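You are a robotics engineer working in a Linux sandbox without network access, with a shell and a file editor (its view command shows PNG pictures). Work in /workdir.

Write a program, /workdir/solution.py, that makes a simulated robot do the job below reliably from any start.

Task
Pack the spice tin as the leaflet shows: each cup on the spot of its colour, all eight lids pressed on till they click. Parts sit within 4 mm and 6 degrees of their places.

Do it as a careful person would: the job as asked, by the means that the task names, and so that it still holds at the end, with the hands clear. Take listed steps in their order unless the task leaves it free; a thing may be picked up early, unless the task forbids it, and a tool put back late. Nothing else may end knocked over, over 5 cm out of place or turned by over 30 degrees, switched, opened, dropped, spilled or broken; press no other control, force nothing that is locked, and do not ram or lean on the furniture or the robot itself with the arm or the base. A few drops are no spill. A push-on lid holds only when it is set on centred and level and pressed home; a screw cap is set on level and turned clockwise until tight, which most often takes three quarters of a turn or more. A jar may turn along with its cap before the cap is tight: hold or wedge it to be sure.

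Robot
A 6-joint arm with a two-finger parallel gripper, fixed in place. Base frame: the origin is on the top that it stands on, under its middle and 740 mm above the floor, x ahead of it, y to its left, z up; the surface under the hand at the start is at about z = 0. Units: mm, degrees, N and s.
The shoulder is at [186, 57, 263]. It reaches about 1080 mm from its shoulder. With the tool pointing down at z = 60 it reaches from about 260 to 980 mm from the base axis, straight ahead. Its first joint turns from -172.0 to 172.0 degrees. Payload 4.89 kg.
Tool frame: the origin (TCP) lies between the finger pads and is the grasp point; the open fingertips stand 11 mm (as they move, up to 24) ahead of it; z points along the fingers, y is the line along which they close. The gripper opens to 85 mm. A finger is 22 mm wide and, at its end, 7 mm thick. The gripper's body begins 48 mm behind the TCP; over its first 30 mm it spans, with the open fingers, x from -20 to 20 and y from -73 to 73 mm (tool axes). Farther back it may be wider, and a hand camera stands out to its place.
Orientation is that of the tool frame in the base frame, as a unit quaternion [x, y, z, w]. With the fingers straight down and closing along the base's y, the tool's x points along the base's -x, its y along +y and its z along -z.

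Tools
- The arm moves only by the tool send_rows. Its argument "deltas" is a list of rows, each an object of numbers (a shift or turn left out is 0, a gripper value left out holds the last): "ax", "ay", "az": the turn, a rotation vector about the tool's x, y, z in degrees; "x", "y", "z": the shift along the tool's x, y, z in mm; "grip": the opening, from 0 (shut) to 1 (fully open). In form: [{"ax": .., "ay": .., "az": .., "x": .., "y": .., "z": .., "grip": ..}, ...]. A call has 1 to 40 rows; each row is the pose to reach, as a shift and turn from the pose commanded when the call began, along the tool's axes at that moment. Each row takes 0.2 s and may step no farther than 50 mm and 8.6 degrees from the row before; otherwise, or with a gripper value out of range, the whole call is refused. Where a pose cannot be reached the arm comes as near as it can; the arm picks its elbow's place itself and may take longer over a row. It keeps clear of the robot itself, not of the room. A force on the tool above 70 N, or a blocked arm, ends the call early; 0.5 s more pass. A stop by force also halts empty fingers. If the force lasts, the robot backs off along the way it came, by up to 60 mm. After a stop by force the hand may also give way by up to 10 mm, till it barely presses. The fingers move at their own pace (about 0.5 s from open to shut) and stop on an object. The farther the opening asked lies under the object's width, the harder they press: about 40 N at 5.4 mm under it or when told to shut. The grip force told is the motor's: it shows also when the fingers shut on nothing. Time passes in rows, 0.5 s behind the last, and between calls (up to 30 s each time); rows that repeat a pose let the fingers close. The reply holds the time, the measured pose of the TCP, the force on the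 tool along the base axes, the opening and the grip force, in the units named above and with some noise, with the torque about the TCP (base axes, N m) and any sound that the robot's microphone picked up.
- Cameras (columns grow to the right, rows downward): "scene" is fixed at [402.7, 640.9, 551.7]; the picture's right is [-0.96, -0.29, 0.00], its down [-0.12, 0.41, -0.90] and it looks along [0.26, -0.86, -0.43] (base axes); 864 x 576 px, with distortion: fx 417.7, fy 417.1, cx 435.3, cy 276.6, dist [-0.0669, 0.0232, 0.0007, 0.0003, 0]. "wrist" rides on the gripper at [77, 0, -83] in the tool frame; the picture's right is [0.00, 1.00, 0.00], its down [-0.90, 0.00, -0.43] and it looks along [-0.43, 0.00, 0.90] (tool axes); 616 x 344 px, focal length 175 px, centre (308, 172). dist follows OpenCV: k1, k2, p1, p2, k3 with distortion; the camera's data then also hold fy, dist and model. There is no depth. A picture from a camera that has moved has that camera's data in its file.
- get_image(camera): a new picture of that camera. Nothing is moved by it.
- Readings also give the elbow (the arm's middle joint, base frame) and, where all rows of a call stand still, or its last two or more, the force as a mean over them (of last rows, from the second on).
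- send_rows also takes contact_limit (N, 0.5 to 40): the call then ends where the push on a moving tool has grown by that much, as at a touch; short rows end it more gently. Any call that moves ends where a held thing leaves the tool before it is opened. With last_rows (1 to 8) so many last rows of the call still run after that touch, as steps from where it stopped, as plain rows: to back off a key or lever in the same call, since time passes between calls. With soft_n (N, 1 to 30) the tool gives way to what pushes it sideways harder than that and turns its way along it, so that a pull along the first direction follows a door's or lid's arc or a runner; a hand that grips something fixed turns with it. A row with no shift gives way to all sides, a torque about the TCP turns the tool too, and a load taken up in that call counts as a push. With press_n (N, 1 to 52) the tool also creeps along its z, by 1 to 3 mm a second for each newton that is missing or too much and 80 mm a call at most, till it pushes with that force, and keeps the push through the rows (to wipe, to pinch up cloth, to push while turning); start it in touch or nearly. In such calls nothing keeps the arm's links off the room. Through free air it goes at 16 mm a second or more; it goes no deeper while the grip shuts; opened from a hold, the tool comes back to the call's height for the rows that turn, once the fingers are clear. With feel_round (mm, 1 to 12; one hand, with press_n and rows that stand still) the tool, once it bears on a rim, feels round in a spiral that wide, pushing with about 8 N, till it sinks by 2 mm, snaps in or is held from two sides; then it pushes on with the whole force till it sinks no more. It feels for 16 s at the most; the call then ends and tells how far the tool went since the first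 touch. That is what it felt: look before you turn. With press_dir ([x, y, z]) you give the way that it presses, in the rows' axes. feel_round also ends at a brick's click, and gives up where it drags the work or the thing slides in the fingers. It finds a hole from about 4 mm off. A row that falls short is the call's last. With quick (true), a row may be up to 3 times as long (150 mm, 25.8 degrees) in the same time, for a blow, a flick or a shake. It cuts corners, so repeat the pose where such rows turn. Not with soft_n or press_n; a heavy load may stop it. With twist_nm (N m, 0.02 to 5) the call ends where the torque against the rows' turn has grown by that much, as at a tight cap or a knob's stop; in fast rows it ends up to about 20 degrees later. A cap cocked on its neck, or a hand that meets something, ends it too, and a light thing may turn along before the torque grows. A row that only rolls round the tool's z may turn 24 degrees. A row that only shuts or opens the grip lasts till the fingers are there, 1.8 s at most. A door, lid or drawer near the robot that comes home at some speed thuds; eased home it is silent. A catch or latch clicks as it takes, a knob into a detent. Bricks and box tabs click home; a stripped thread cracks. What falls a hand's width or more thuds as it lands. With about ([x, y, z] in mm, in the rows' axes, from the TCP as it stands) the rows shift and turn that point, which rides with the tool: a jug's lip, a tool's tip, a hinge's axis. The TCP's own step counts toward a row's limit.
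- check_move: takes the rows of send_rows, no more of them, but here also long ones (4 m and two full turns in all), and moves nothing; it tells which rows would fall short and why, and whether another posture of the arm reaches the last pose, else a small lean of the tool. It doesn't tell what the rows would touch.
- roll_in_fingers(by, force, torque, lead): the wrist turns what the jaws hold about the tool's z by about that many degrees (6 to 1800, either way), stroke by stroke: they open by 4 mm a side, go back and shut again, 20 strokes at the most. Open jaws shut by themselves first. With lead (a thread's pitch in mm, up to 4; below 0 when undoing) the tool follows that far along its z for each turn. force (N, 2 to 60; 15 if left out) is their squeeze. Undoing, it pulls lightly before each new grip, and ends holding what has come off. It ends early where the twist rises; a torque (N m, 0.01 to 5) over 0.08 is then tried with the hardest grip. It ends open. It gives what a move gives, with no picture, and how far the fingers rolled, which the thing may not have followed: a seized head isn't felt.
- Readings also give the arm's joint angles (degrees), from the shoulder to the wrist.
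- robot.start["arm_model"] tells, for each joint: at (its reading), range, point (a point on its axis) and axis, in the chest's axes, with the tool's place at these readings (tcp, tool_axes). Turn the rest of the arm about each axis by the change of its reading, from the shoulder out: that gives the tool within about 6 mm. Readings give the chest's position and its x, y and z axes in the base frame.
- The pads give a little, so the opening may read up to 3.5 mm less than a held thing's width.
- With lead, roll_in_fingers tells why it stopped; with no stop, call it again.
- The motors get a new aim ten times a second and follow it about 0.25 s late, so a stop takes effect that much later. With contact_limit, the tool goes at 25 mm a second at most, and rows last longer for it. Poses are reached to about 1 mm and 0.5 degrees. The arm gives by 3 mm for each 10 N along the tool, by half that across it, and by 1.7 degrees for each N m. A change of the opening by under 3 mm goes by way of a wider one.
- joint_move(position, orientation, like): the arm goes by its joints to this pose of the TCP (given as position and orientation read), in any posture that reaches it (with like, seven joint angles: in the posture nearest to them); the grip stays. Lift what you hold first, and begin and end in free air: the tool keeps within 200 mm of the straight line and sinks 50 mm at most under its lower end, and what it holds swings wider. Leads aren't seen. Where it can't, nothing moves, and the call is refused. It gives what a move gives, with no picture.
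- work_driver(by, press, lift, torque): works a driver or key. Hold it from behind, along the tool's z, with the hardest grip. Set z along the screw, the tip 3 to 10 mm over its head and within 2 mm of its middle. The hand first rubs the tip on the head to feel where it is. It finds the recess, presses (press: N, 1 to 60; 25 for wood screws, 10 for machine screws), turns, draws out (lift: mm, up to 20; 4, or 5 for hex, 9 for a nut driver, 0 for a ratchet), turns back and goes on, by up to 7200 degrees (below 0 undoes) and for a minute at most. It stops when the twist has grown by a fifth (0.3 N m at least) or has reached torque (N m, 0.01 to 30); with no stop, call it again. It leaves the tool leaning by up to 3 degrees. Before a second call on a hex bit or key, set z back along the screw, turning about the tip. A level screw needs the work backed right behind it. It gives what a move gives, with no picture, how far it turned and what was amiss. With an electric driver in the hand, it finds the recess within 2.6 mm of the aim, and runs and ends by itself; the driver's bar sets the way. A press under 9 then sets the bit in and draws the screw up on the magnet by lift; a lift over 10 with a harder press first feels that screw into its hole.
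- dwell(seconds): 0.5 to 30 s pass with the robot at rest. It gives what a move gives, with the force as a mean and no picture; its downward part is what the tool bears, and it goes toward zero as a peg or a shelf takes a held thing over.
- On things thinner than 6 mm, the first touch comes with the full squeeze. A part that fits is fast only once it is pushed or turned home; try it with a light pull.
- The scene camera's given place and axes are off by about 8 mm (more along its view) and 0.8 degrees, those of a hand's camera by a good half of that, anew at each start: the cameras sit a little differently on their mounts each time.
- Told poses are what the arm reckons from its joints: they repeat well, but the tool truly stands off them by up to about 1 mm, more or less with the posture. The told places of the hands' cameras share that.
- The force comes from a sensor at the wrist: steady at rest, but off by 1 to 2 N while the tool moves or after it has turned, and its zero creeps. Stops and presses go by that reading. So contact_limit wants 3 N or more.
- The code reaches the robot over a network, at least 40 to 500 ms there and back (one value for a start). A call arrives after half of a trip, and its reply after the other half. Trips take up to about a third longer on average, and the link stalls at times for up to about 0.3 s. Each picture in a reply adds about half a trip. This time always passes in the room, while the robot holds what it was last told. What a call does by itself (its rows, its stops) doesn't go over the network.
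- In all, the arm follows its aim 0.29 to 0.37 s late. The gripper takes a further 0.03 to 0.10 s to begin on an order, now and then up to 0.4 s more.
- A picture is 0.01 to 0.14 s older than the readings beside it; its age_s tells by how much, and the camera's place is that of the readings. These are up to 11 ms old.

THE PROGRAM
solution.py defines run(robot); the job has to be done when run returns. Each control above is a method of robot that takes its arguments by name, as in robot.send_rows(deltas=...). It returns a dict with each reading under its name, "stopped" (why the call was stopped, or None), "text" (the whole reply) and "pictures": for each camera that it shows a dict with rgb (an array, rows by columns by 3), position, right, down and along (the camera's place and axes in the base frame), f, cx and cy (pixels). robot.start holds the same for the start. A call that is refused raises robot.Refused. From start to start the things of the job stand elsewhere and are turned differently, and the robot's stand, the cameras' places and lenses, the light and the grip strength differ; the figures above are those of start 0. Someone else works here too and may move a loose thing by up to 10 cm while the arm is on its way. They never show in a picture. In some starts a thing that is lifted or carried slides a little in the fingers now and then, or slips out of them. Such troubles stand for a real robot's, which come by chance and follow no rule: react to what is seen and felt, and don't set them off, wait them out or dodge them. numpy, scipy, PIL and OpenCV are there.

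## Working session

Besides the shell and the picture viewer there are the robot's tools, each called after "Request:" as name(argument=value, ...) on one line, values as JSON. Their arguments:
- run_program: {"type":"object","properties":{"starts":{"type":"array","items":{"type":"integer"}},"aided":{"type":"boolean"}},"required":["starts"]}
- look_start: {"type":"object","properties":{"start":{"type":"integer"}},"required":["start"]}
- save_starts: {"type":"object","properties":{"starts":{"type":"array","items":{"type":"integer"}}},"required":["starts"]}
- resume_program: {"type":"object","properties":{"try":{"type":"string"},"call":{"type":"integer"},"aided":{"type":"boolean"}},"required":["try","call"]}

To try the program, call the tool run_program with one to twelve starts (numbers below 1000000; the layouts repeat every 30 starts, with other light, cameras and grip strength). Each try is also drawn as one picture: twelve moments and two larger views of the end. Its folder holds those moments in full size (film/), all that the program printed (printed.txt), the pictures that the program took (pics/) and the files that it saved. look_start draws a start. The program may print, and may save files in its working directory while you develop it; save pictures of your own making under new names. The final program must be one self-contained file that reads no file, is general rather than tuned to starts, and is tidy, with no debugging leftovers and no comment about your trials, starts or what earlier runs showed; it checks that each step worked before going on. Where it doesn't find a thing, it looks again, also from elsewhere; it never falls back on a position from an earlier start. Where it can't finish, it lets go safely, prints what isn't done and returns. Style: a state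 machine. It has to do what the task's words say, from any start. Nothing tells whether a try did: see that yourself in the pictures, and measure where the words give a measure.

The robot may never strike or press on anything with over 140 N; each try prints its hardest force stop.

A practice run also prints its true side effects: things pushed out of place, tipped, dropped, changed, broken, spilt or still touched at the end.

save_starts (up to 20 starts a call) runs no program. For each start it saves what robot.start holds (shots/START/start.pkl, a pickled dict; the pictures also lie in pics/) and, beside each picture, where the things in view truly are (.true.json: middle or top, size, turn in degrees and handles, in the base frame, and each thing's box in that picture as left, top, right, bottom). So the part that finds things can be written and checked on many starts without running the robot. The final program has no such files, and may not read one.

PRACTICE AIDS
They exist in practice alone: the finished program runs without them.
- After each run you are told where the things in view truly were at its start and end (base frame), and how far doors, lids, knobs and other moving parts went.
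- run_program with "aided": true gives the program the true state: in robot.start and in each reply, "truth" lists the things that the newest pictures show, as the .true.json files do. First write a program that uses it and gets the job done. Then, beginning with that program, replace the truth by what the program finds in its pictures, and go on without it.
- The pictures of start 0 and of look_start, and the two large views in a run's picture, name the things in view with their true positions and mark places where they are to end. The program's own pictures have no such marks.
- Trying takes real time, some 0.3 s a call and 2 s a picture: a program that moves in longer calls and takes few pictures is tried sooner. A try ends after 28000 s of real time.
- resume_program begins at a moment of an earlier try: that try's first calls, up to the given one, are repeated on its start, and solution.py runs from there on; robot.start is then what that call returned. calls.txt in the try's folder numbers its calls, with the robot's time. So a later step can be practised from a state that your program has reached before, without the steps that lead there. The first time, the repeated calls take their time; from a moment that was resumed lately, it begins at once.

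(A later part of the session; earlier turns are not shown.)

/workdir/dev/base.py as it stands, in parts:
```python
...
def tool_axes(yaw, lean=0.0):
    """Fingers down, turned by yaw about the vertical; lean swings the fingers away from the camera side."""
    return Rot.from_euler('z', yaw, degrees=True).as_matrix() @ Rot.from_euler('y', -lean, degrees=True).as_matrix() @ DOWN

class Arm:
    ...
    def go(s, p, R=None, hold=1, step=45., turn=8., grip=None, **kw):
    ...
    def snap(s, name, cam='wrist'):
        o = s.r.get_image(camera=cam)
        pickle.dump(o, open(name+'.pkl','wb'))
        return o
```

Request:
run_program(starts=[0], aided=true)

```text
start 0: the program ran to its end; ended at 33 s after 27 calls; force stops 0; side effects: none; picture: runs/003_start0/film.png
truly, at the start (base frame, mm): spice tin middle [700.0, -35.0, 42.0], turned -180.0 degrees; white spice cup middle [1045.0, -100.0, 30.0], turned -180.0 degrees; yellow spice cup middle [865.0, -10.0, 30.0], turned -180.0 degrees; red spice cup middle [1045.0, 80.0, 30.0], turned -180.0 degrees; green spice cup middle [955.0, -100.0, 30.0], turned -180.0 degrees; black spice cup middle [1045.0, -10.0, 30.0], turned -180.0 degrees; blue spice cup middle [955.0, -10.0, 30.0], turned -180.0 degrees; orange spice cup middle [865.0, -100.0, 30.0], turned -180.0 degrees; small clear lid middle [970.0, 133.0, 22.0], turned -180.0 degrees; small clear lid middle [880.0, 133.0, 22.0], turned -180.0 degrees; small clear lid middle [790.0, 133.0, 22.0], turned -180.0 degrees; small clear lid middle [700.0, 133.0, 22.0], turned -180.0 degrees; small clear lid middle [610.0, 133.0, 22.0], turned -180.0 degrees; small clear lid middle [520.0, 133.0, 22.0], turned -180.0 degrees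; small clear lid middle [430.0, 133.0, 22.0], turned -180.0 degrees; large window lid middle [450.0, -35.0, 31.0], turned 180.0 degrees
truly, at the end (base frame, mm): spice tin middle [700.0, -35.0, 42.0], turned -180.0 degrees; white spice cup middle [1045.0, -100.0, 30.0], turned -180.0 degrees; yellow spice cup middle [865.0, -10.0, 30.0], turned -180.0 degrees; red spice cup middle [1045.0, 80.0, 30.0], turned -180.0 degrees; green spice cup middle [955.0, -100.0, 30.0], turned -180.0 degrees; black spice cup middle [1045.0, -10.0, 30.0], turned -180.0 degrees; blue spice cup middle [955.0, -10.0, 30.0], turned -180.0 degrees; orange spice cup middle [865.0, -100.0, 30.0], turned -180.0 degrees; small clear lid middle [970.0, 133.0, 22.0], turned -180.0 degrees; small clear lid middle [880.0, 133.0, 22.0], turned -180.0 degrees; small clear lid middle [790.0, 133.0, 22.0], turned -180.0 degrees; small clear lid middle [700.0, 133.0, 22.0], turned -180.0 degrees; small clear lid middle [610.0, 133.0, 22.0], turned -180.0 degrees; small clear lid middle [520.0, 133.0, 22.0], turned -180.0 degrees; small clear lid middle [430.0, 133.0, 22.0], turned -180.0 degrees; large window lid middle [450.0, -35.0, 31.0], turned 180.0 degrees
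['Refused', 'start']
go [ 359.4 -338.4  340. ] err [-0.1  0.1  0. ] [0. 0. 0.] F [0.4, -0.1, 0.1] w 85.3 0.1 stop None t 1.2 []
time: 1.2
position: [359.3, -338.3, 340.0]
orientation: [0.0, 1.0, 0.0, 0.0]
ft_force: [0.4, -0.1, 0.1]
wrist_torque: [0.01, 0.05, 0.04]
gripper_width: 85.3
finger_force: 0.1
joint angles: [-65.8, -6.3, 0.0, 111.6, 105.3, 90.0, -65.8]
elbow: [47.1, 46.1, 685.1]
joints allow a turn about the tool's z of: [240.0, -110.0]
chest position: [0.0, 0.1, 263.0]
chest axes: [[1.0, 0.0, 0.0], [0.0, 1.0, 0.0], [0.0, 0.0, 1.0]]
go [700 -35 340] err [-0.4  0.7 -0.7] [0. 0. 0.] F [-0.3, -0.3, 0.7] w 85.3 0.1 stop None t 4.4 []
taken
dict_keys(['stopped', 'text', 'taken', 'truth', 'pictures'])
go [700 -35 150] err [-0.5 -0.2  0.1] [0. 0. 0.] F [-0.7, -0.1, 0.1] w 85.3 0.1 stop None t 6.7 []
go [720 -35  95] err [ 0.1 -0.4 -0.2] [0. 0. 0.] F [-0.3, 0.1, 0.6] w 85.3 0.1 stop None t 8.5 []
go [900 -35 130] err [-0.4 -0.4  0.4] [0.   0.11 0.  ] F [-0.3, -0.5, 0.4] w 85.3 0.1 stop None t 11.0 []
go [870 -10  80] err [-0.4  0.   0.3] [0. 0. 0.] F [-0.3, -0.3, -0.5] w 85.3 0.1 stop None t 12.8 []
go [790 133 100] err [-0.3  0.3  0.5] [0. 0. 0.] F [-0.4, 0.3, 0.1] w 85.3 0.1 stop None t 15.0 []
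go [790 133  50] err [ 0.   0.1 -0.2] [0. 0. 0.] F [-0.2, 0.8, 0.5] w 85.3 0.0 stop None t 16.4 []
go [790 133 150] err [0.  0.2 0.3] [0. 0. 0.] F [-0.1, 0.3, 0.7] w 85.3 0.0 stop None t 18.3 []
go [450 -35 110] err [-0.7  0.7 -0.6] [ 0.   -0.11  0.  ] F [0.2, 0.6, 0.0] w 85.3 0.0 stop None t 21.2 []
go [450 -35 200] err [-0.4  0.3 -0.5] [ 0.   -0.11  0.  ] F [-0.3, 1.0, -0.1] w 85.3 0.0 stop None t 22.8 []
go [680 -35 200] err [-0.4 -0.2  0.2] [ 0.16 -0.15  0.06] F [0.2, 3.8, -1.5] w 85.3 0.1 stop None t 26.5 []
go [450 250 250] err [-0.5  0.2  0.3] [ 0.08 -0.08  0.  ] F [0.2, -1.4, 2.4] w 60.1 0.1 stop None t 32.4 []
would fall short: row 1 (row 1: joint 3 at its end (1 is at the shoulder); short by 73.0 mm and 9.0 degrees; no clear posture reaches the last pose from here)
would fall short: row 1 (row 1: joint 3 at its end (1 is at the shoulder); short by 4.0 mm and 0.0 degrees; no clear posture reaches the last pose from here; it does with the tool turned by [0.0, -30.0, 0.0] degrees about the base axes)
every row is in reach
every row is in reach
```

```bash
cd /workdir; ls -R runs/003_start0 | head -70; cat runs/003_start0/calls.txt | head; python3 - <<'E'
import pickle
from PIL import Image
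W=Image.new('RGB',(924*2,516*3))
for i,n in enumerate(['v1','v2','v3','v4','v5','v6']):
    o=pickle.load(open(f'runs/003_start0/{n}.pkl','rb'))
    W.paste(Image.fromarray(o['pictures']['wrist']['rgb']).resize((924,516),Image.LANCZOS),((i%2)*924,(i//2)*516))
print({k:v for k,v in o['pictures']['wrist'].items() if k!='rgb'}, o['taken'])
W.save('m.png')
E
```

```text
runs/003_start0:
calls.txt
film
film.png
pics
printed.txt
s2.pkl
s3.pkl
solution.py
v0.pkl
v1.pkl
v2.pkl
v3.pkl
v4.pkl
v5.pkl
v6.pkl
v7.pkl

runs/003_start0/film:
00_0s.png
01_7s.png
02_7s.png
03_9s.png
04_15s.png
05_21s.png
06_21s.png
07_26s.png
08_32s.png
09_33s.png
10_33s.png
11_33s.png

runs/003_start0/pics:
000_scene.json
000_scene.png
000_wrist.json
000_wrist.png
003_wrist.json
003_wrist.png
006_wrist.json
006_wrist.png
008_wrist.json
008_wrist.png
009_scene.json
009_scene.png
011_wrist.json
011_wrist.png
013_wrist.json
013_wrist.png
017_wrist.json
017_wrist.png
021_wrist.json
021_wrist.png
025_wrist.json
025_wrist.png
028_scene.json
028_scene.png
1 1.2 s send_rows
2 4.4 s send_rows
3 4.6 s get_image
4 6.7 s send_rows
5 6.9 s get_image
6 8.5 s send_rows
7 8.6 s get_image
8 8.9 s get_image
9 11.0 s send_rows
10 11.2 s get_image
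{'position': array([372.3, -34.2, 193.1]), 'right': array([-8.e-04,  1.e+00,  7.e-04]), 'down': array([9.021e-01, 5.000e-04, 4.314e-01]), 'along': array([ 4.314e-01,  9.000e-04, -9.021e-01]), 'f': 174.7, 'cx': 308.0, 'cy': 172.0, 'age_s': 0.034} 
```

View /workdir/m.png

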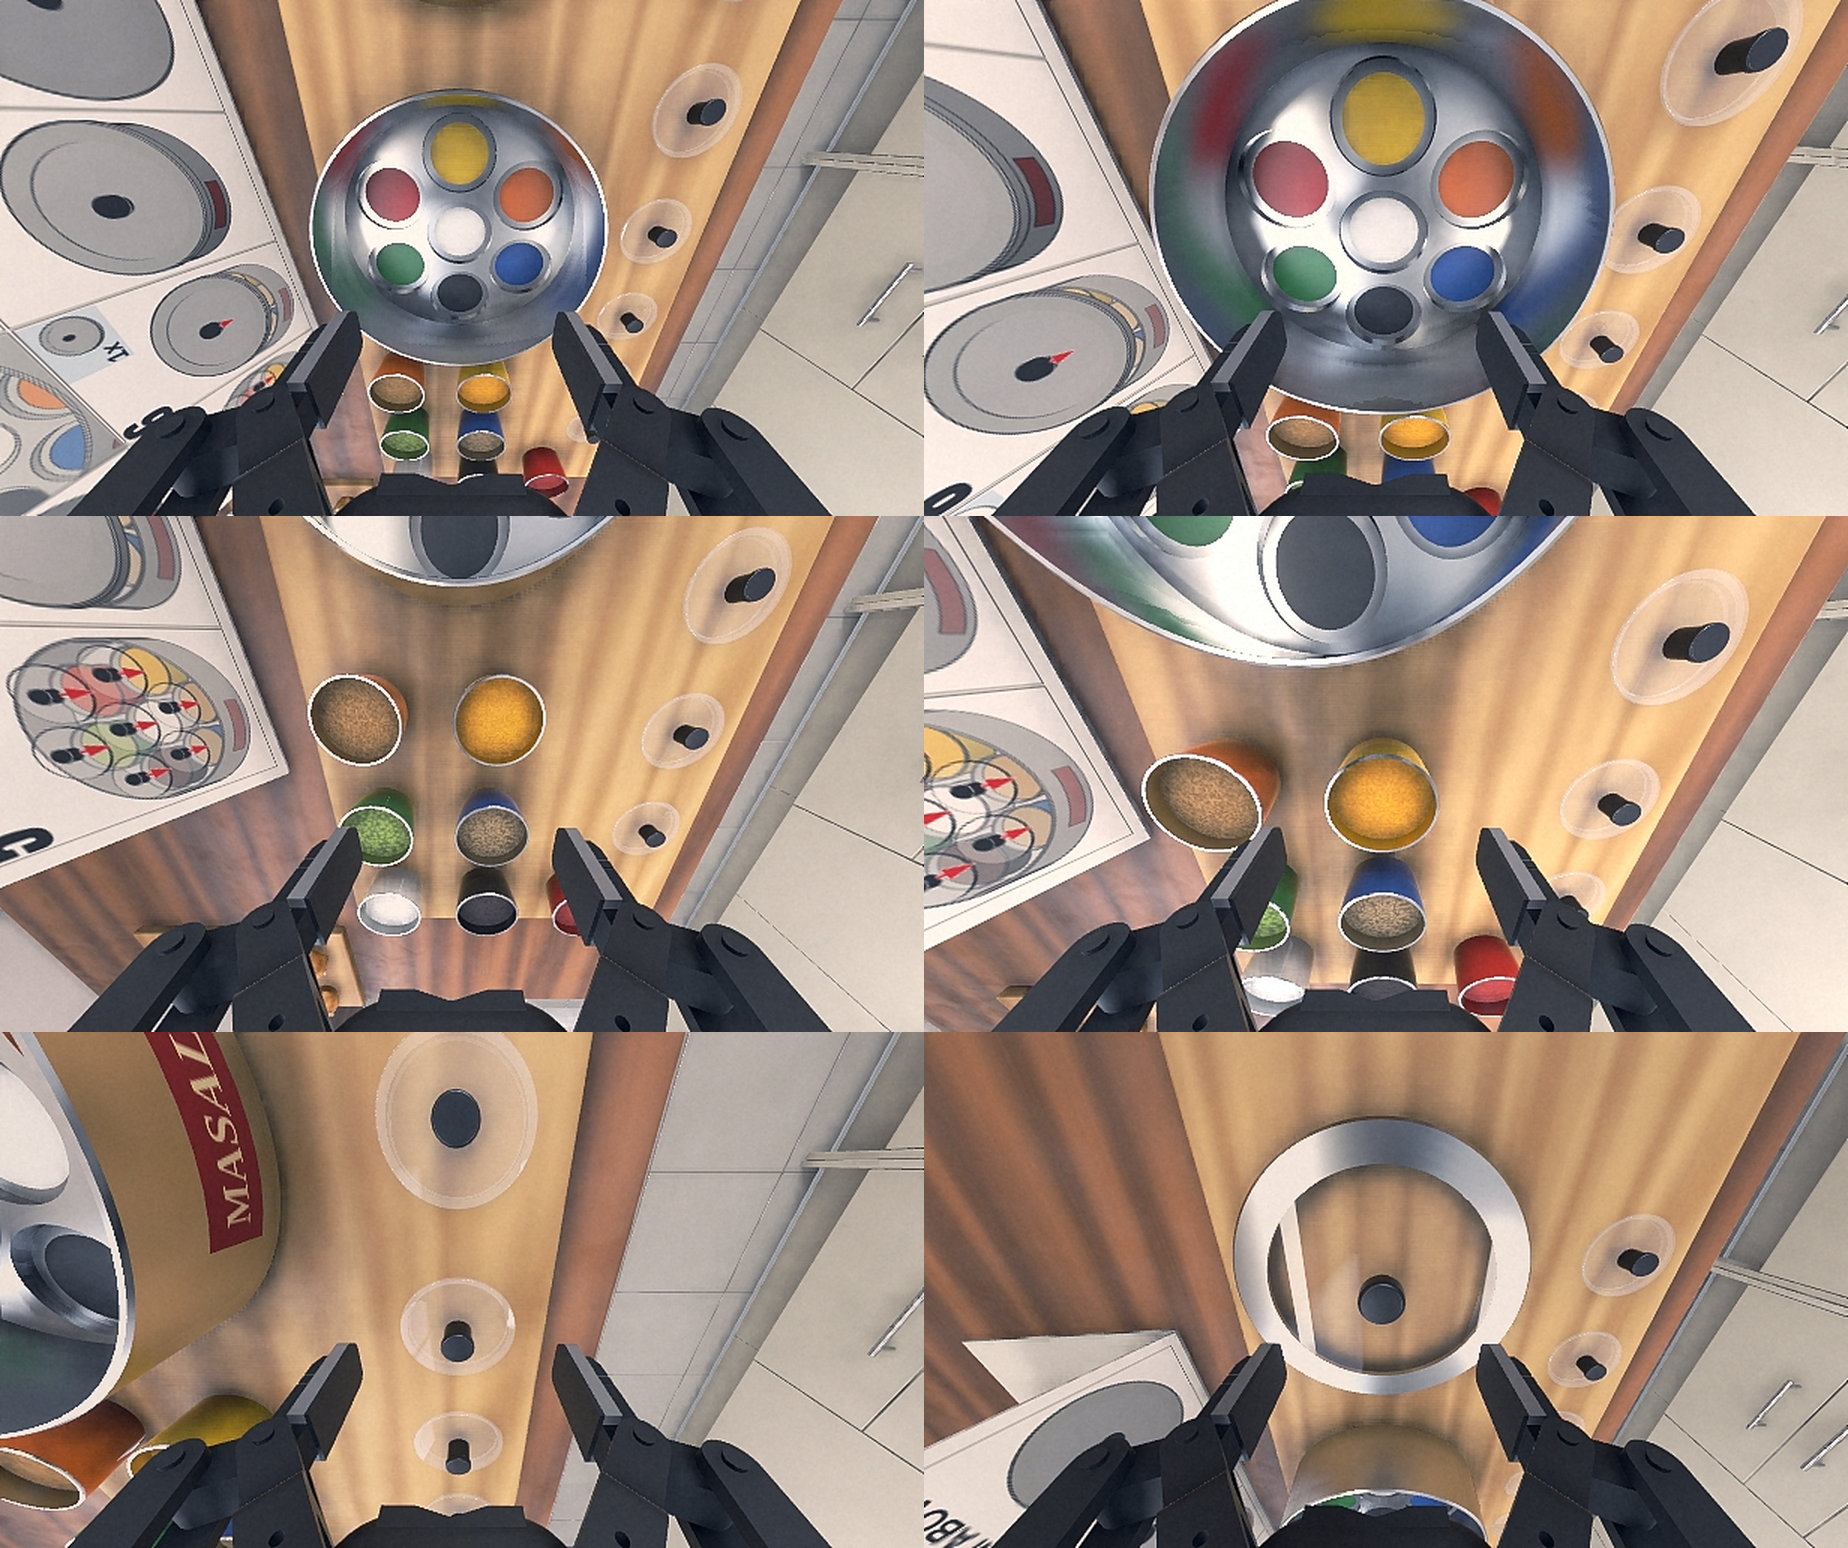

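```bash
cd /workdir; python3 - <<'E'
import pickle
from PIL import Image
W=Image.new('RGB',(1700,700))
o=pickle.load(open(f'runs/003_start0/v7.pkl','rb'))
W.paste(Image.fromarray(o['pictures']['wrist']['rgb']).rotate(180).crop((58,0,558,344)).resize((1000,688),Image.LANCZOS),(0,0))
o=pickle.load(open(f'runs/003_start0/s3.pkl','rb'))
W.paste(Image.fromarray(o['pictures']['scene']['rgb']).crop((380,60,780,460)).resize((700,700),Image.LANCZOS),(1000,0))
W.save('m.png')
E
```

```text
(no output)
```

View /workdir/m.png

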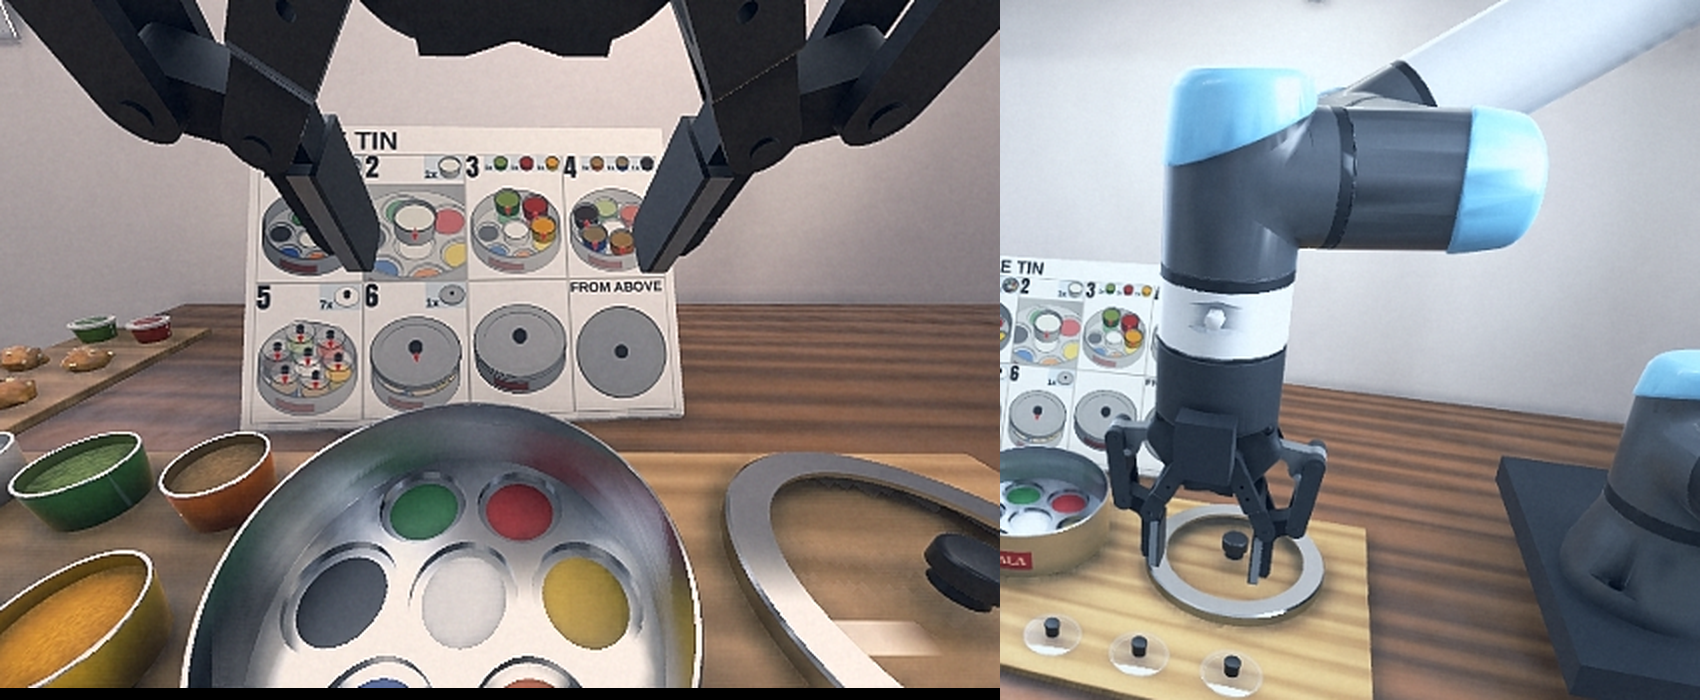

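```bash
cd /workdir; cat > dev/vis0.py <<'E'
import pickle, numpy as np, cv2
from scipy.spatial.transform import Rotation as Rot
from scipy.optimize import least_squares
from scipy.ndimage import map_coordinates
class View:
    def __init__(s,p,corr=np.zeros(6)):
        s.rgb=p['rgb']; s.f=p['f']; s.cx=p['cx']-.5; s.cy=p['cy']-.5
        s.p0=np.array(p['position'],float); s.R0=np.c_[p['right'],p['down'],p['along']]
        s.set(corr)
    def set(s,c):
        s.p=s.p0+s.R0@c[:3]; s.R=s.R0@Rot.from_rotvec(c[3:],degrees=True).as_matrix()
    def proj(s,P):
        q=(np.asarray(P)-s.p)@s.R
        return np.stack([s.cx+s.f*q[...,0]/q[...,2], s.cy+s.f*q[...,1]/q[...,2]],-1)
    def back(s,uv,z):
        uv=np.asarray(uv,float)
        d=np.stack([(uv[...,0]-s.cx)/s.f,(uv[...,1]-s.cy)/s.f,np.ones(uv.shape[:-1])],-1)@s.R.T
        return s.p+d*((z-s.p[2])/d[...,2])[...,None]
    def rect(s,c,z,half,res):
        g=np.arange(-half,half+1e-6,res)
        X,Y=np.meshgrid(c[0]+g,c[1]-g)
        uv=s.proj(np.stack([X,Y,np.full_like(X,z)],-1)).astype(np.float32)
        return cv2.remap(s.rgb,uv[...,0],uv[...,1],cv2.INTER_CUBIC)
    def edge(s,c,z,r,w=4,mode='step',n=72):
        a=np.linspace(0,2*np.pi,n,endpoint=False); t=np.arange(-w,w+.01,.1)
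        P=np.stack([c[0]+np.cos(a)[:,None]*(r+t),c[1]+np.sin(a)[:,None]*(r+t),np.full((n,len(t)),z)],-1)
        uv=s.proj(P).astype(np.float32)
        I=cv2.remap(s.rgb.astype(np.float32),uv[...,0],uv[...,1],cv2.INTER_CUBIC)
        I=cv2.GaussianBlur(I,(0,1),3)
        if mode=='step': g=np.linalg.norm(np.gradient(I,axis=1),axis=2)
        elif mode=='chroma':
            C=I-I.mean(2,keepdims=True); g=np.linalg.norm(np.gradient(C,axis=1),axis=2)
        else: g=I.min(2)
        k=g.argmax(1)
        ok=(k>0)&(k<len(t)-1)&(uv[:,:,0].min(1)>1)&(uv[:,:,1].min(1)>1)&(uv[:,:,0].max(1)<614)&(uv[:,:,1].max(1)<342)
        return uv[np.arange(n),k][ok]
def load(f): return pickle.load(open(f,'rb'))
E
python3 - <<'E'
import sys; sys.path.insert(0,'dev')
from vis0 import *
V={n:View(load(f'runs/003_start0/{n}.pkl')['pictures']['wrist']) for n in ['v0','v1','v2','v3','v4','v5','v6','v7']}
ims=[V['v2'].rect((700,-35),14,110,.33),V['v3'].rect((865,-55),48,110,.33)]
cv2.imwrite('m.png',np.hstack(ims)[...,::-1])
E
```

```text
(no output)
```

View /workdir/m.png

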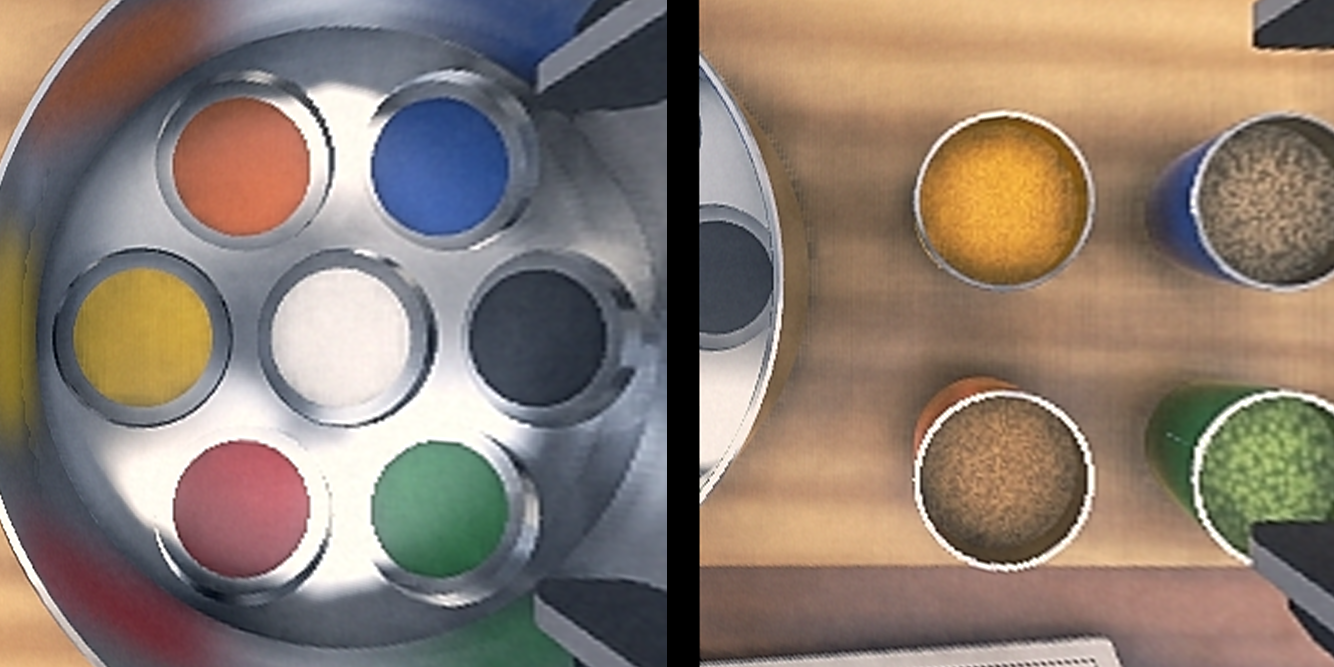

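```bash
cd /workdir; cat dev/base.py > solution.py; cat >> solution.py <<'E'

def run(robot):
    a=Arm(robot)
    a.go([a.p[0],a.p[1],340], tool_axes(0))
    a.go([700,-35,340], tool_axes(0))
    k=0
    for p,yaw,lean in [((720,-35,110),0,0),((700,-15,110),90,0),((680,-15,110),150,0),((680,-35,110),30,0),((700,-55,110),-90,0),((690,-45,110),-170,0),((690,-45,110),-60,0),((700,-35,110),0,25),((740,-35,110),0,-25),((720,-35,200),0,0),
        ((900,-10,130),0,0),((900,-10,80),0,0),((865,-10,80),0,0),((865,10,90),90,0),((865,-30,90),-90,0),((955,-50,100),0,25),
        ((820,140,90),0,0),((820,140,50),0,0),((790,150,50),90,0),((790,133,50),-90,0),((750,133,50),0,20),((750,133,130),0,0),
        ((480,-35,130),0,0),((480,-35,75),0,0),((450,-15,75),90,0),((450,-50,75),-90,0),((400,-35,75),0,25)]:
        a.go(p,tool_axes(yaw,lean),hold=2); a.snap(f'c{k}'); k+=1
E
```

```text
(no output)
```

Request:
run_program(starts=[0])

```text
start 0: the program ran to its end; ended at 98 s after 56 calls; force stops 0; side effects: none; picture: runs/004_start0/film.png
truly, at the start (base frame, mm): spice tin middle [700.0, -35.0, 42.0], turned -180.0 degrees; white spice cup middle [1045.0, -100.0, 30.0], turned -180.0 degrees; yellow spice cup middle [865.0, -10.0, 30.0], turned -180.0 degrees; red spice cup middle [1045.0, 80.0, 30.0], turned -180.0 degrees; green spice cup middle [955.0, -100.0, 30.0], turned -180.0 degrees; black spice cup middle [1045.0, -10.0, 30.0], turned -180.0 degrees; blue spice cup middle [955.0, -10.0, 30.0], turned -180.0 degrees; orange spice cup middle [865.0, -100.0, 30.0], turned -180.0 degrees; small clear lid middle [970.0, 133.0, 22.0], turned -180.0 degrees; small clear lid middle [880.0, 133.0, 22.0], turned -180.0 degrees; small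 clear lid middle [790.0, 133.0, 22.0], turned -180.0 degrees; small clear lid middle [700.0, 133.0, 22.0], turned -180.0 degrees; small clear lid middle [610.0, 133.0, 22.0], turned -180.0 degrees; small clear lid middle [520.0, 133.0, 22.0], turned -180.0 degrees; small clear lid middle [430.0, 133.0, 22.0], turned -180.0 degrees; large window lid middle [450.0, -35.0, 31.0], turned 180.0 degrees
truly, at the end (base frame, mm): spice tin middle [700.0, -35.0, 42.0], turned -180.0 degrees; white spice cup middle [1045.0, -100.0, 30.0], turned -180.0 degrees; yellow spice cup middle [865.0, -10.0, 30.0], turned -180.0 degrees; red spice cup middle [1045.0, 80.0, 30.0], turned -180.0 degrees; green spice cup middle [955.0, -100.0, 30.0], turned -180.0 degrees; black spice cup middle [1045.0, -10.0, 30.0], turned -180.0 degrees; blue spice cup middle [955.0, -10.0, 30.0], turned -180.0 degrees; orange spice cup middle [865.0, -100.0, 30.0], turned -180.0 degrees; small clear lid middle [970.0, 133.0, 22.0], turned -180.0 degrees; small clear lid middle [880.0, 133.0, 22.0], turned -180.0 degrees; small clear lid middle [790.0, 133.0, 22.0], turned -180.0 degrees; small clear lid middle [700.0, 133.0, 22.0], turned -180.0 degrees; small clear lid middle [610.0, 133.0, 22.0], turned -180.0 degrees; small clear lid middle [520.0, 133.0, 22.0], turned -180.0 degrees; small clear lid middle [430.0, 133.0, 22.0], turned -180.0 degrees; large window lid middle [450.0, -35.0, 31.0], turned 180.0 degrees
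 0.1 stop None t 18.5 []
go [700 -55 110] err [-0.6 -0.5 -0.4] [-0.    0.16 -0.08] F [-0.1, 2.8, -2.2] w 85.3 0.0 stop None t 23.0 []
go [690 -45 110] err [ 0.2  0.1 -0.1] [ 0.23  0.02 -0.13] F [-0.1, 2.4, -2.2] w 85.3 0.1 stop None t 26.7 []
go [690 -45 110] err [ 0.1  0.2 -0.3] [-0.1   0.06  0.1 ] F [-0.7, 2.1, -1.3] w 85.3 0.1 stop None t 31.0 []
go [700 -35 110] err [ 0.  -0.3  0. ] [ 0.   -0.18  0.  ] F [1.0, 1.1, -0.3] w 85.3 0.0 stop None t 34.2 []
go [740 -35 110] err [ 0.1  0.1 -0.2] [ 0.   -0.04  0.  ] F [-1.9, -0.6, 1.1] w 85.3 0.0 stop None t 37.1 []
go [720 -35 200] err [-0.1 -0.1  0.4] [ 0.   -0.11 -0.11] F [-0.5, 0.6, 0.4] w 85.3 0.1 stop None t 39.5 []
go [900 -10 130] err [-0.4 -0.1  0. ] [ 0.   -0.11 -0.11] F [0.3, 0.3, 0.4] w 85.3 0.0 stop None t 41.9 []
go [900 -10  80] err [-0.3 -0.1 -0.3] [ 0.   -0.11 -0.11] F [0.0, 0.8, 0.3] w 85.3 0.1 stop None t 43.8 []
go [865 -10  80] err [-0.4 -0.1  0.3] [ 0.   -0.11 -0.11] F [0.0, 0.7, 0.6] w 85.3 0.0 stop None t 45.5 []
go [865  10  90] err [0.2 0.  0. ] [ 0.16 -0.   -0.08] F [-0.7, -0.9, 2.4] w 85.3 0.1 stop None t 49.4 []
go [865 -30  90] err [0.2 0.  0. ] [-0.24  0.08  0.08] F [-0.5, 1.8, -1.9] w 85.3 0.0 stop None t 55.5 []
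go [955 -50 100] err [-0.5  0.   0.1] [-0.09 -0.18 -0.14] F [0.3, 1.4, -0.1] w 85.3 0.1 stop None t 59.3 []
go [820 140  90] err [-0.5  0.2  0. ] [-0.23  0.11 -0.23] F [-0.2, 0.6, -0.2] w 85.3 0.0 stop None t 62.0 []
go [820 140  50] err [-0.2  0.  -0.1] [-0.23  0.11 -0.23] F [0.0, 0.4, -0.4] w 85.3 0.0 stop None t 63.7 []
go [790 150  50] err [0.  0.6 0. ] [-0.   -0.16 -0.16] F [0.6, -1.5, 1.7] w 85.3 0.0 stop None t 67.6 []
go [790 133  50] err [0.2 0.6 0. ] [-0.    0.16 -0.08] F [0.4, 2.1, -1.2] w 85.3 0.2 stop None t 73.7 []
go [750 133  50] err [-0.1  0.1  0. ] [-0.34 -0.04 -0.06] F [1.2, 1.2, 0.3] w 85.3 0.0 stop None t 77.6 []
go [750 133 130] err [ 0.   0.1 -0.2] [-0.23 -0.11 -0.11] F [0.1, 0.0, 0.8] w 85.3 0.1 stop None t 79.6 []
go [480 -35 130] err [-0.4  0.3 -0.5] [-0.11 -0.11  0.  ] F [0.8, 0.7, 0.9] w 85.3 0.0 stop None t 82.9 []
go [480 -35  75] err [0.  0.1 0.1] [-0.11 -0.11  0.  ] F [-0.5, 0.4, 0.7] w 85.3 0.0 stop None t 84.8 []
go [450 -15  75] err [-0.6  0.   0.1] [ 0.08 -0.24 -0.08] F [-0.2, -1.5, 2.1] w 85.3 0.1 stop None t 88.7 []
go [450 -50  75] err [ 0.2  0.3 -0.3] [-0.24  0.08  0.08] F [-0.1, 2.4, -1.9] w 85.3 0.2 stop None t 94.8 []
go [400 -35  75] err [15.6 -4.2  0. ] [  5.86   5.94 -26.44] F [0.3, 1.5, -0.6] w 85.3 0.0 stop None t 97.7 []
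```

```bash
cd /workdir; cat > dev/geo.py <<'E'
import sys; sys.path.insert(0,'dev')
from vis0 import *
np.set_printoptions(precision=2,suppress=True,linewidth=150)
O=[load(f'runs/004_start0/c{k}.pkl') for k in range(27)]
V=[View(o['pictures']['wrist']) for o in O]
corr=np.zeros(6)
sp=np.array([[700+65*np.cos(a),-35+65*np.sin(a)] for a in np.radians(np.arange(6)*60)]+[[700,-35]])
z,r=14.,22.
def res(x,E):
    out=[]
    for v in V: v.set(x[:6])
    for k,j,uv in E:
        P=V[k].back(uv,x[6]); c=x[8+2*j:10+2*j]
        d=np.linalg.norm(P-V[k].p,axis=1)
        out.append((np.linalg.norm(P[:,:2]-c,axis=1)-x[7])*175/d)
    return np.concatenate(out)
x=np.r_[corr,z,r,sp.ravel()]
for w in (7,4,2,1.5):
    for v in V: v.set(x[:6])
    E=[(k,j,V[k].edge(x[8+2*j:10+2*j],x[6],x[7],w,'chroma')) for k in range(10) for j in (1,2,3,4,5)]
    s=least_squares(res,x,args=(E,),loss='cauchy',f_scale=.4); x=s.x
    print(x[:8],np.median(abs(s.fun)))
c=x[8:].reshape(-1,2)[1:6]; print(c, np.linalg.norm(c-[700,-35],axis=1))
np.save('dev/corr0.npy',x[:6])
for v in V: v.set(x[:6])
for k in range(10):
    o=[]
    for kk,j,uv in E:
        if kk==k and len(uv)>20:
            P=V[k].back(uv,x[6]); c=x[8+2*j:10+2*j]
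            o.append(least_squares(lambda d:np.linalg.norm(P[:,:2]-c-d,axis=1)-x[7],[0,0],loss='cauchy',f_scale=.3).x)
    print(k,np.median(o,0),np.std(o,0))
def circ(name,views,c,z,r,mode,ws=(3,2,1.5)):
    x=np.r_[c,z,r].astype(float)
    for w in ws:
        E=[(k,V[k].edge(x[:2],x[2],x[3],w,mode)) for k in views]
        def f(x): return np.concatenate([np.linalg.norm(V[k].back(uv,x[2])[:,:2]-x[:2],axis=1)-x[3] for k,uv in E if len(uv)])
        s=least_squares(f,x,loss='cauchy',f_scale=.3); x=s.x
    print(name,x,np.median(abs(s.fun)))
circ('tin rim',range(10),(700,-35),72,97,'ridge')
circ('yellow rim',range(10,16),(865,-10),48,28.5,'ridge')
circ('orange rim',range(10,16),(865,-100),48,28.5,'ridge')
circ('blue rim',range(10,16),(955,-10),48,28.5,'ridge')
circ('knob',range(16,22),(790,133),32,7,'step',(2,1.5,1))
circ('lid',range(16,22),(790,133),16,29.5,'step',(2,1.5,1))
circ('big knob',range(22,27),(450,-35),49,14,'step')
circ('big ring in',range(22,27),(450,-35),26,76,'step',(6,3,2))
circ('big ring out',range(22,27),(450,-35),26,102,'step',(4,3,2))
def crop(k,P,h,S=440):
    uv=V[k].proj(P); M=np.array([[S/2/h,0,S/2-uv[0]*S/2/h],[0,S/2/h,S/2-uv[1]*S/2/h]])
    return cv2.warpAffine(V[k].rgb,M,(S,S),flags=cv2.INTER_CUBIC)
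ims=[crop(17,(790,133,20),55),crop(20,(790,133,20),55),crop(20,(700,133,20),60),crop(25,(450,-35,40),40)]
im2=[crop(12,(865,-10,35),55),crop(17,(865,-10,35),65),crop(20,(450,-35,40),60),crop(16,(700,-35,20),80)]
im2[2]=crop(26,(450,-35,40),40); im2[3]=crop(0,(765,-35,20),45)
cv2.imwrite('m.png',np.vstack([np.hstack(ims),np.hstack(im2)])[...,::-1])
E
python3 dev/geo.py
```

```text
[ 2.28 -1.55  3.4  -0.05 -0.11 -0.04 17.22 21.73] 0.17963692131375808
[ 2.39 -1.65  3.47 -0.07 -0.14 -0.04 17.19 21.74] 0.17978430777175758
[ 2.37 -1.63  3.47 -0.07 -0.14 -0.03 17.17 21.74] 0.17979453009879526
[ 2.36 -1.66  3.51 -0.07 -0.14 -0.02 17.17 21.74] 0.17969496175031582
[[731.32  19.42]
 [668.92  19.52]
 [637.63 -34.43]
 [668.68 -88.51]
 [731.1  -88.65]] [62.79 62.76 62.37 62.   62.01]
0 [-0.04  0.01] [0.06 0.08]
1 [ 0.06 -0.12] [0.01 0.08]
2 [-0.15  0.18] [0.03 0.06]
3 [-0.14  0.12] [0.14 0.19]
4 [0.04 0.09] [0.06 0.1 ]
5 [-0.03 -0.03] [0.06 0.07]
6 [ 0.21 -0.09] [0.03 0.12]
7 [-0.06 -0.01] [0.07 0.05]
8 [-0.06 -0.27] [0.02 0.05]
9 [0.06 0.03] [0.08 0.09]
tin rim [700.02 -34.61  72.7   95.93] 0.19632725142926688
yellow rim [865.    -9.45  48.43  28.15] 0.11911063960041801
orange rim [864.79 -99.37  48.61  28.08] 0.10974894766762944
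blue rim [954.77  -9.67  48.66  28.12] 0.20103494724294535
knob [789.84 133.43  32.06   7.85] 0.11662152356545352
lid [789.84 133.45  18.18  29.37] 0.1219575500548622
big knob [449.8  -34.66  47.78  14.71] 0.18636358619020665
big ring in [449.87 -34.61  26.99  77.55] 0.18106102321564777
big ring out [449.97 -34.66  26.97  98.74] 0.19788543596745
```

View /workdir/m.png

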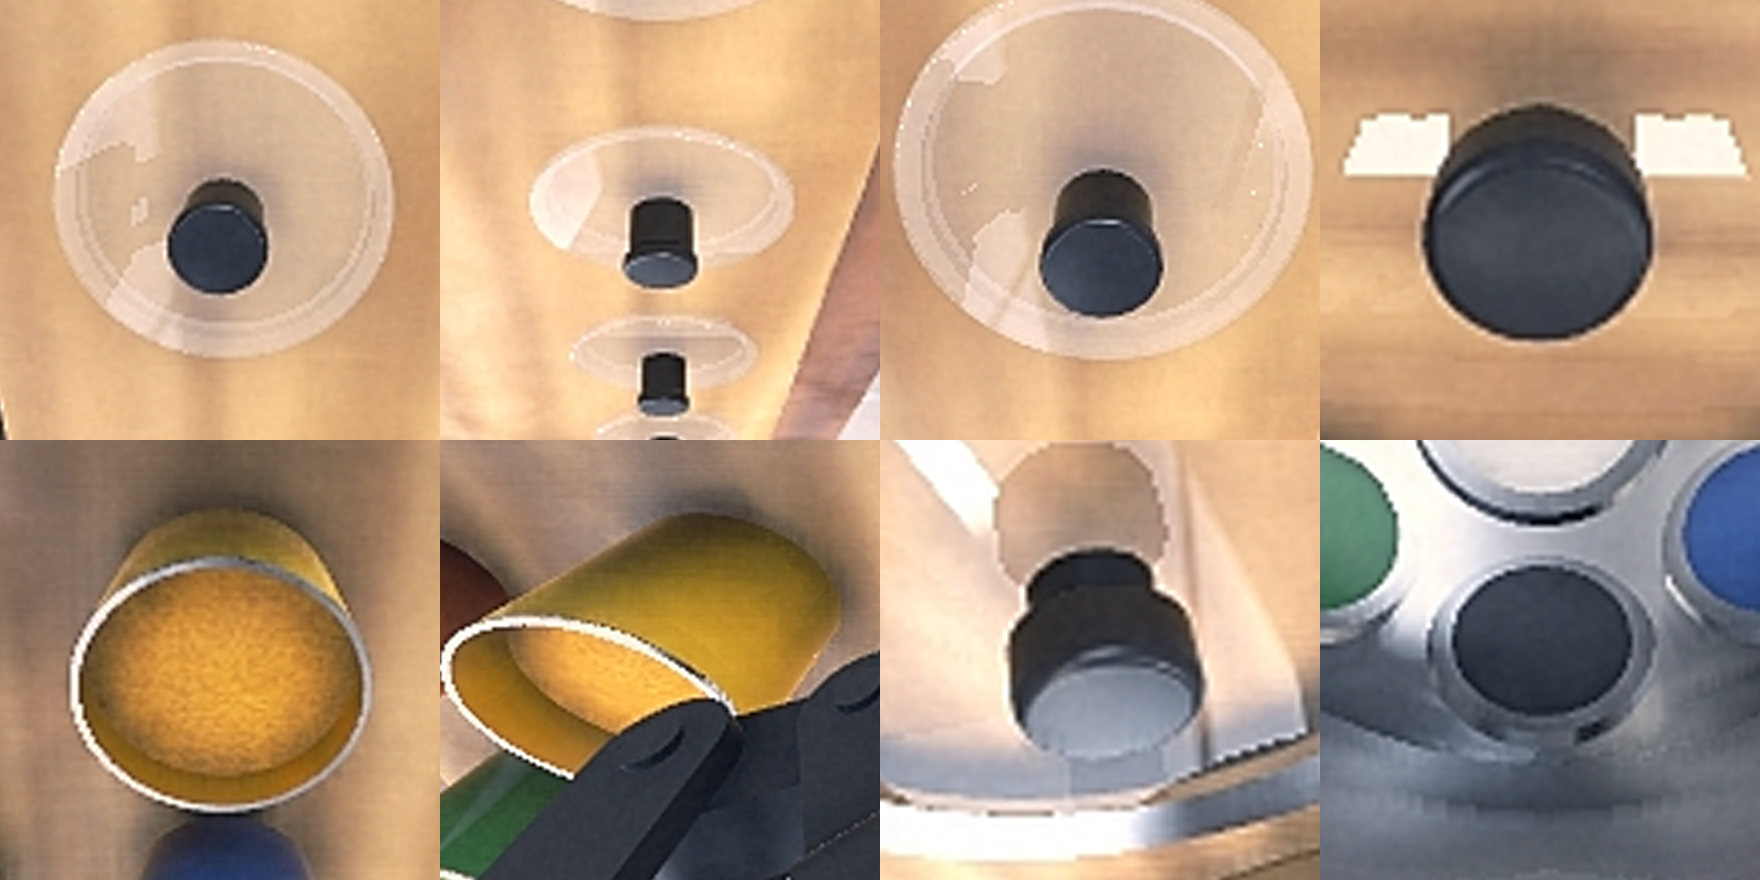

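```bash
cd /workdir; cat > dev/base.py <<'E'
import math, pickle, time
import numpy as np
from scipy.spatial.transform import Rotation as Rot
np.set_printoptions(precision=1,suppress=True)
DOWN = np.diag([-1.0, 1.0, -1.0])
def tool_axes(yaw, lean=0.0):
    return Rot.from_euler('z', yaw, degrees=True).as_matrix() @ Rot.from_euler('y', -lean, degrees=True).as_matrix() @ DOWN
def tip(w): return -33+math.sqrt(57.5**2-(37-(85-w)/2)**2)
UP=np.array([0,0,1.])
class Arm:
    def __init__(s, robot):
        s.r = robot; s.last = robot.start; s.n=0
    @property
    def p(s): return np.array(s.last['position'], float)
    @property
    def R(s): return Rot.from_quat(s.last['orientation']).as_matrix()
    def rows(s, p, R, step=45., turn=8., grip=None):
        d = s.R.T @ (np.array(p, float) - s.p)
        rv = Rot.from_matrix(s.R.T @ R).as_rotvec(degrees=True)
        n = max(1, math.ceil(np.linalg.norm(d)/step), math.ceil(np.linalg.norm(rv)/turn))
        out=[]
        for i in range(1, n+1):
            k=i/n
            row=dict(zip(('x','y','z','ax','ay','az'), map(float, np.r_[d*k, rv*k])))
            if grip is not None: row['grip']=grip/85
            out.append(row)
        return out
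    def say(s,tag):
        l=s.last
        extra=[x for x in l['text'].split('\n') if x.split(':')[0] not in ('time','position','orientation','ft_force','wrist_torque','gripper_width','finger_force','joint angles','elbow','chest position','chest axes',"joints allow a turn about the tool's z of")]
        print(tag, s.p, 'F', l['ft_force'], 'w', l['gripper_width'], l['finger_force'], 't', l['time'], l['stopped'] or '', extra or '')
    def go(s, p, R=None, hold=1, step=45., turn=8., grip=None, tag=None, **kw):
        R = s.R if R is None else R
        rows = s.rows(p, R, step, turn, grip)
        rows += [rows[-1]]*hold
        s.last = s.r.send_rows(deltas=rows, **kw)
        if tag or s.last['stopped']: s.say(tag)
        return s.last
    def grip(s,w,tag=None):
        s.last=s.r.send_rows(deltas=[{'grip':w/85}]*3)
        if tag: s.say(tag)
    def snap(s, name, cam='wrist', near=None):
        o = s.r.get_image(camera=cam); o['state']={k:v for k,v in s.last.items() if k!='pictures'}
        pickle.dump(o, open(name+'.pkl','wb'))
        if near is not None and o.get('truth'):
            T=o['truth']; T=T['things'] if isinstance(T,dict) else T
            for t in T:
                if np.linalg.norm(np.array(t['centre'][:2])-near[:2])<15: print('   truth',name,t['name'],t['centre'],'tilt',t['tilt'],'yaw',t['yaw'],{k:v for k,v in t.items() if k not in('name','centre','tilt','yaw','size','box','foot_top_z')})
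        return o
E
cat dev/base.py > solution.py; cat >> solution.py <<'E'

def run(robot):
    a=Arm(robot)
    a.go([a.p[0],a.p[1],340], tool_axes(0))
    a.go([700,-35,340], tool_axes(0))
    T=np.array([700,-35.,0])
    def spot(ang): return T+(0 if ang is None else 62*np.array([math.cos(math.radians(ang)),math.sin(math.radians(ang)),0]))
    for name,c,ang,yaw,lean,off in [('white',(1045,-100),None,0,20,0),('green',(955,-100),-60,-60,0,0),('red',(1045,80),-120,40,25,0),('yellow',(865,-10),180,-20,0,0),('orange',(865,-100),120,-80,0,0),('blue',(955,-10),60,40,0,0),('black',(1045,-10),0,0,20,6)]:
        R=tool_axes(yaw,lean); fwd=tool_axes(yaw)@[-1,0,0]
        rim=np.array([c[0],c[1],48.])
        rel=fwd*off+R[:,2]*(14-tip(58))
        a.go(rim+rel+[-60,0,90],R,grip=72)
        a.go(rim+rel+[0,0,40],R)
        a.go(rim+rel,R,step=15,hold=2)
        a.grip(0,name+' grip'); a.snap(name+'_g',near=rim)
        a.go(rim+rel+[0,0,30],R,step=15)
        a.go(rim+rel+[-20,0,75],R,tag='lifted')
        s=spot(ang)+[0,0,52.5]
        a.go(s+rel+[0,0,68],R,step=30,hold=2); a.snap(name+'_h',near=s)
        a.go(s+rel+[0,0,12],R,step=15,hold=2,contact_limit=6,tag='low')
        a.go(s+rel+[0,0,-4],R,step=2,contact_limit=4,tag='down'); a.snap(name+'_d',near=s)
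        a.grip(63,'open')
        a.go(a.p+[0,0,70],R,step=15,tag='up'); a.snap(name+'_u',near=s)
E
```

```text
(no output)
```

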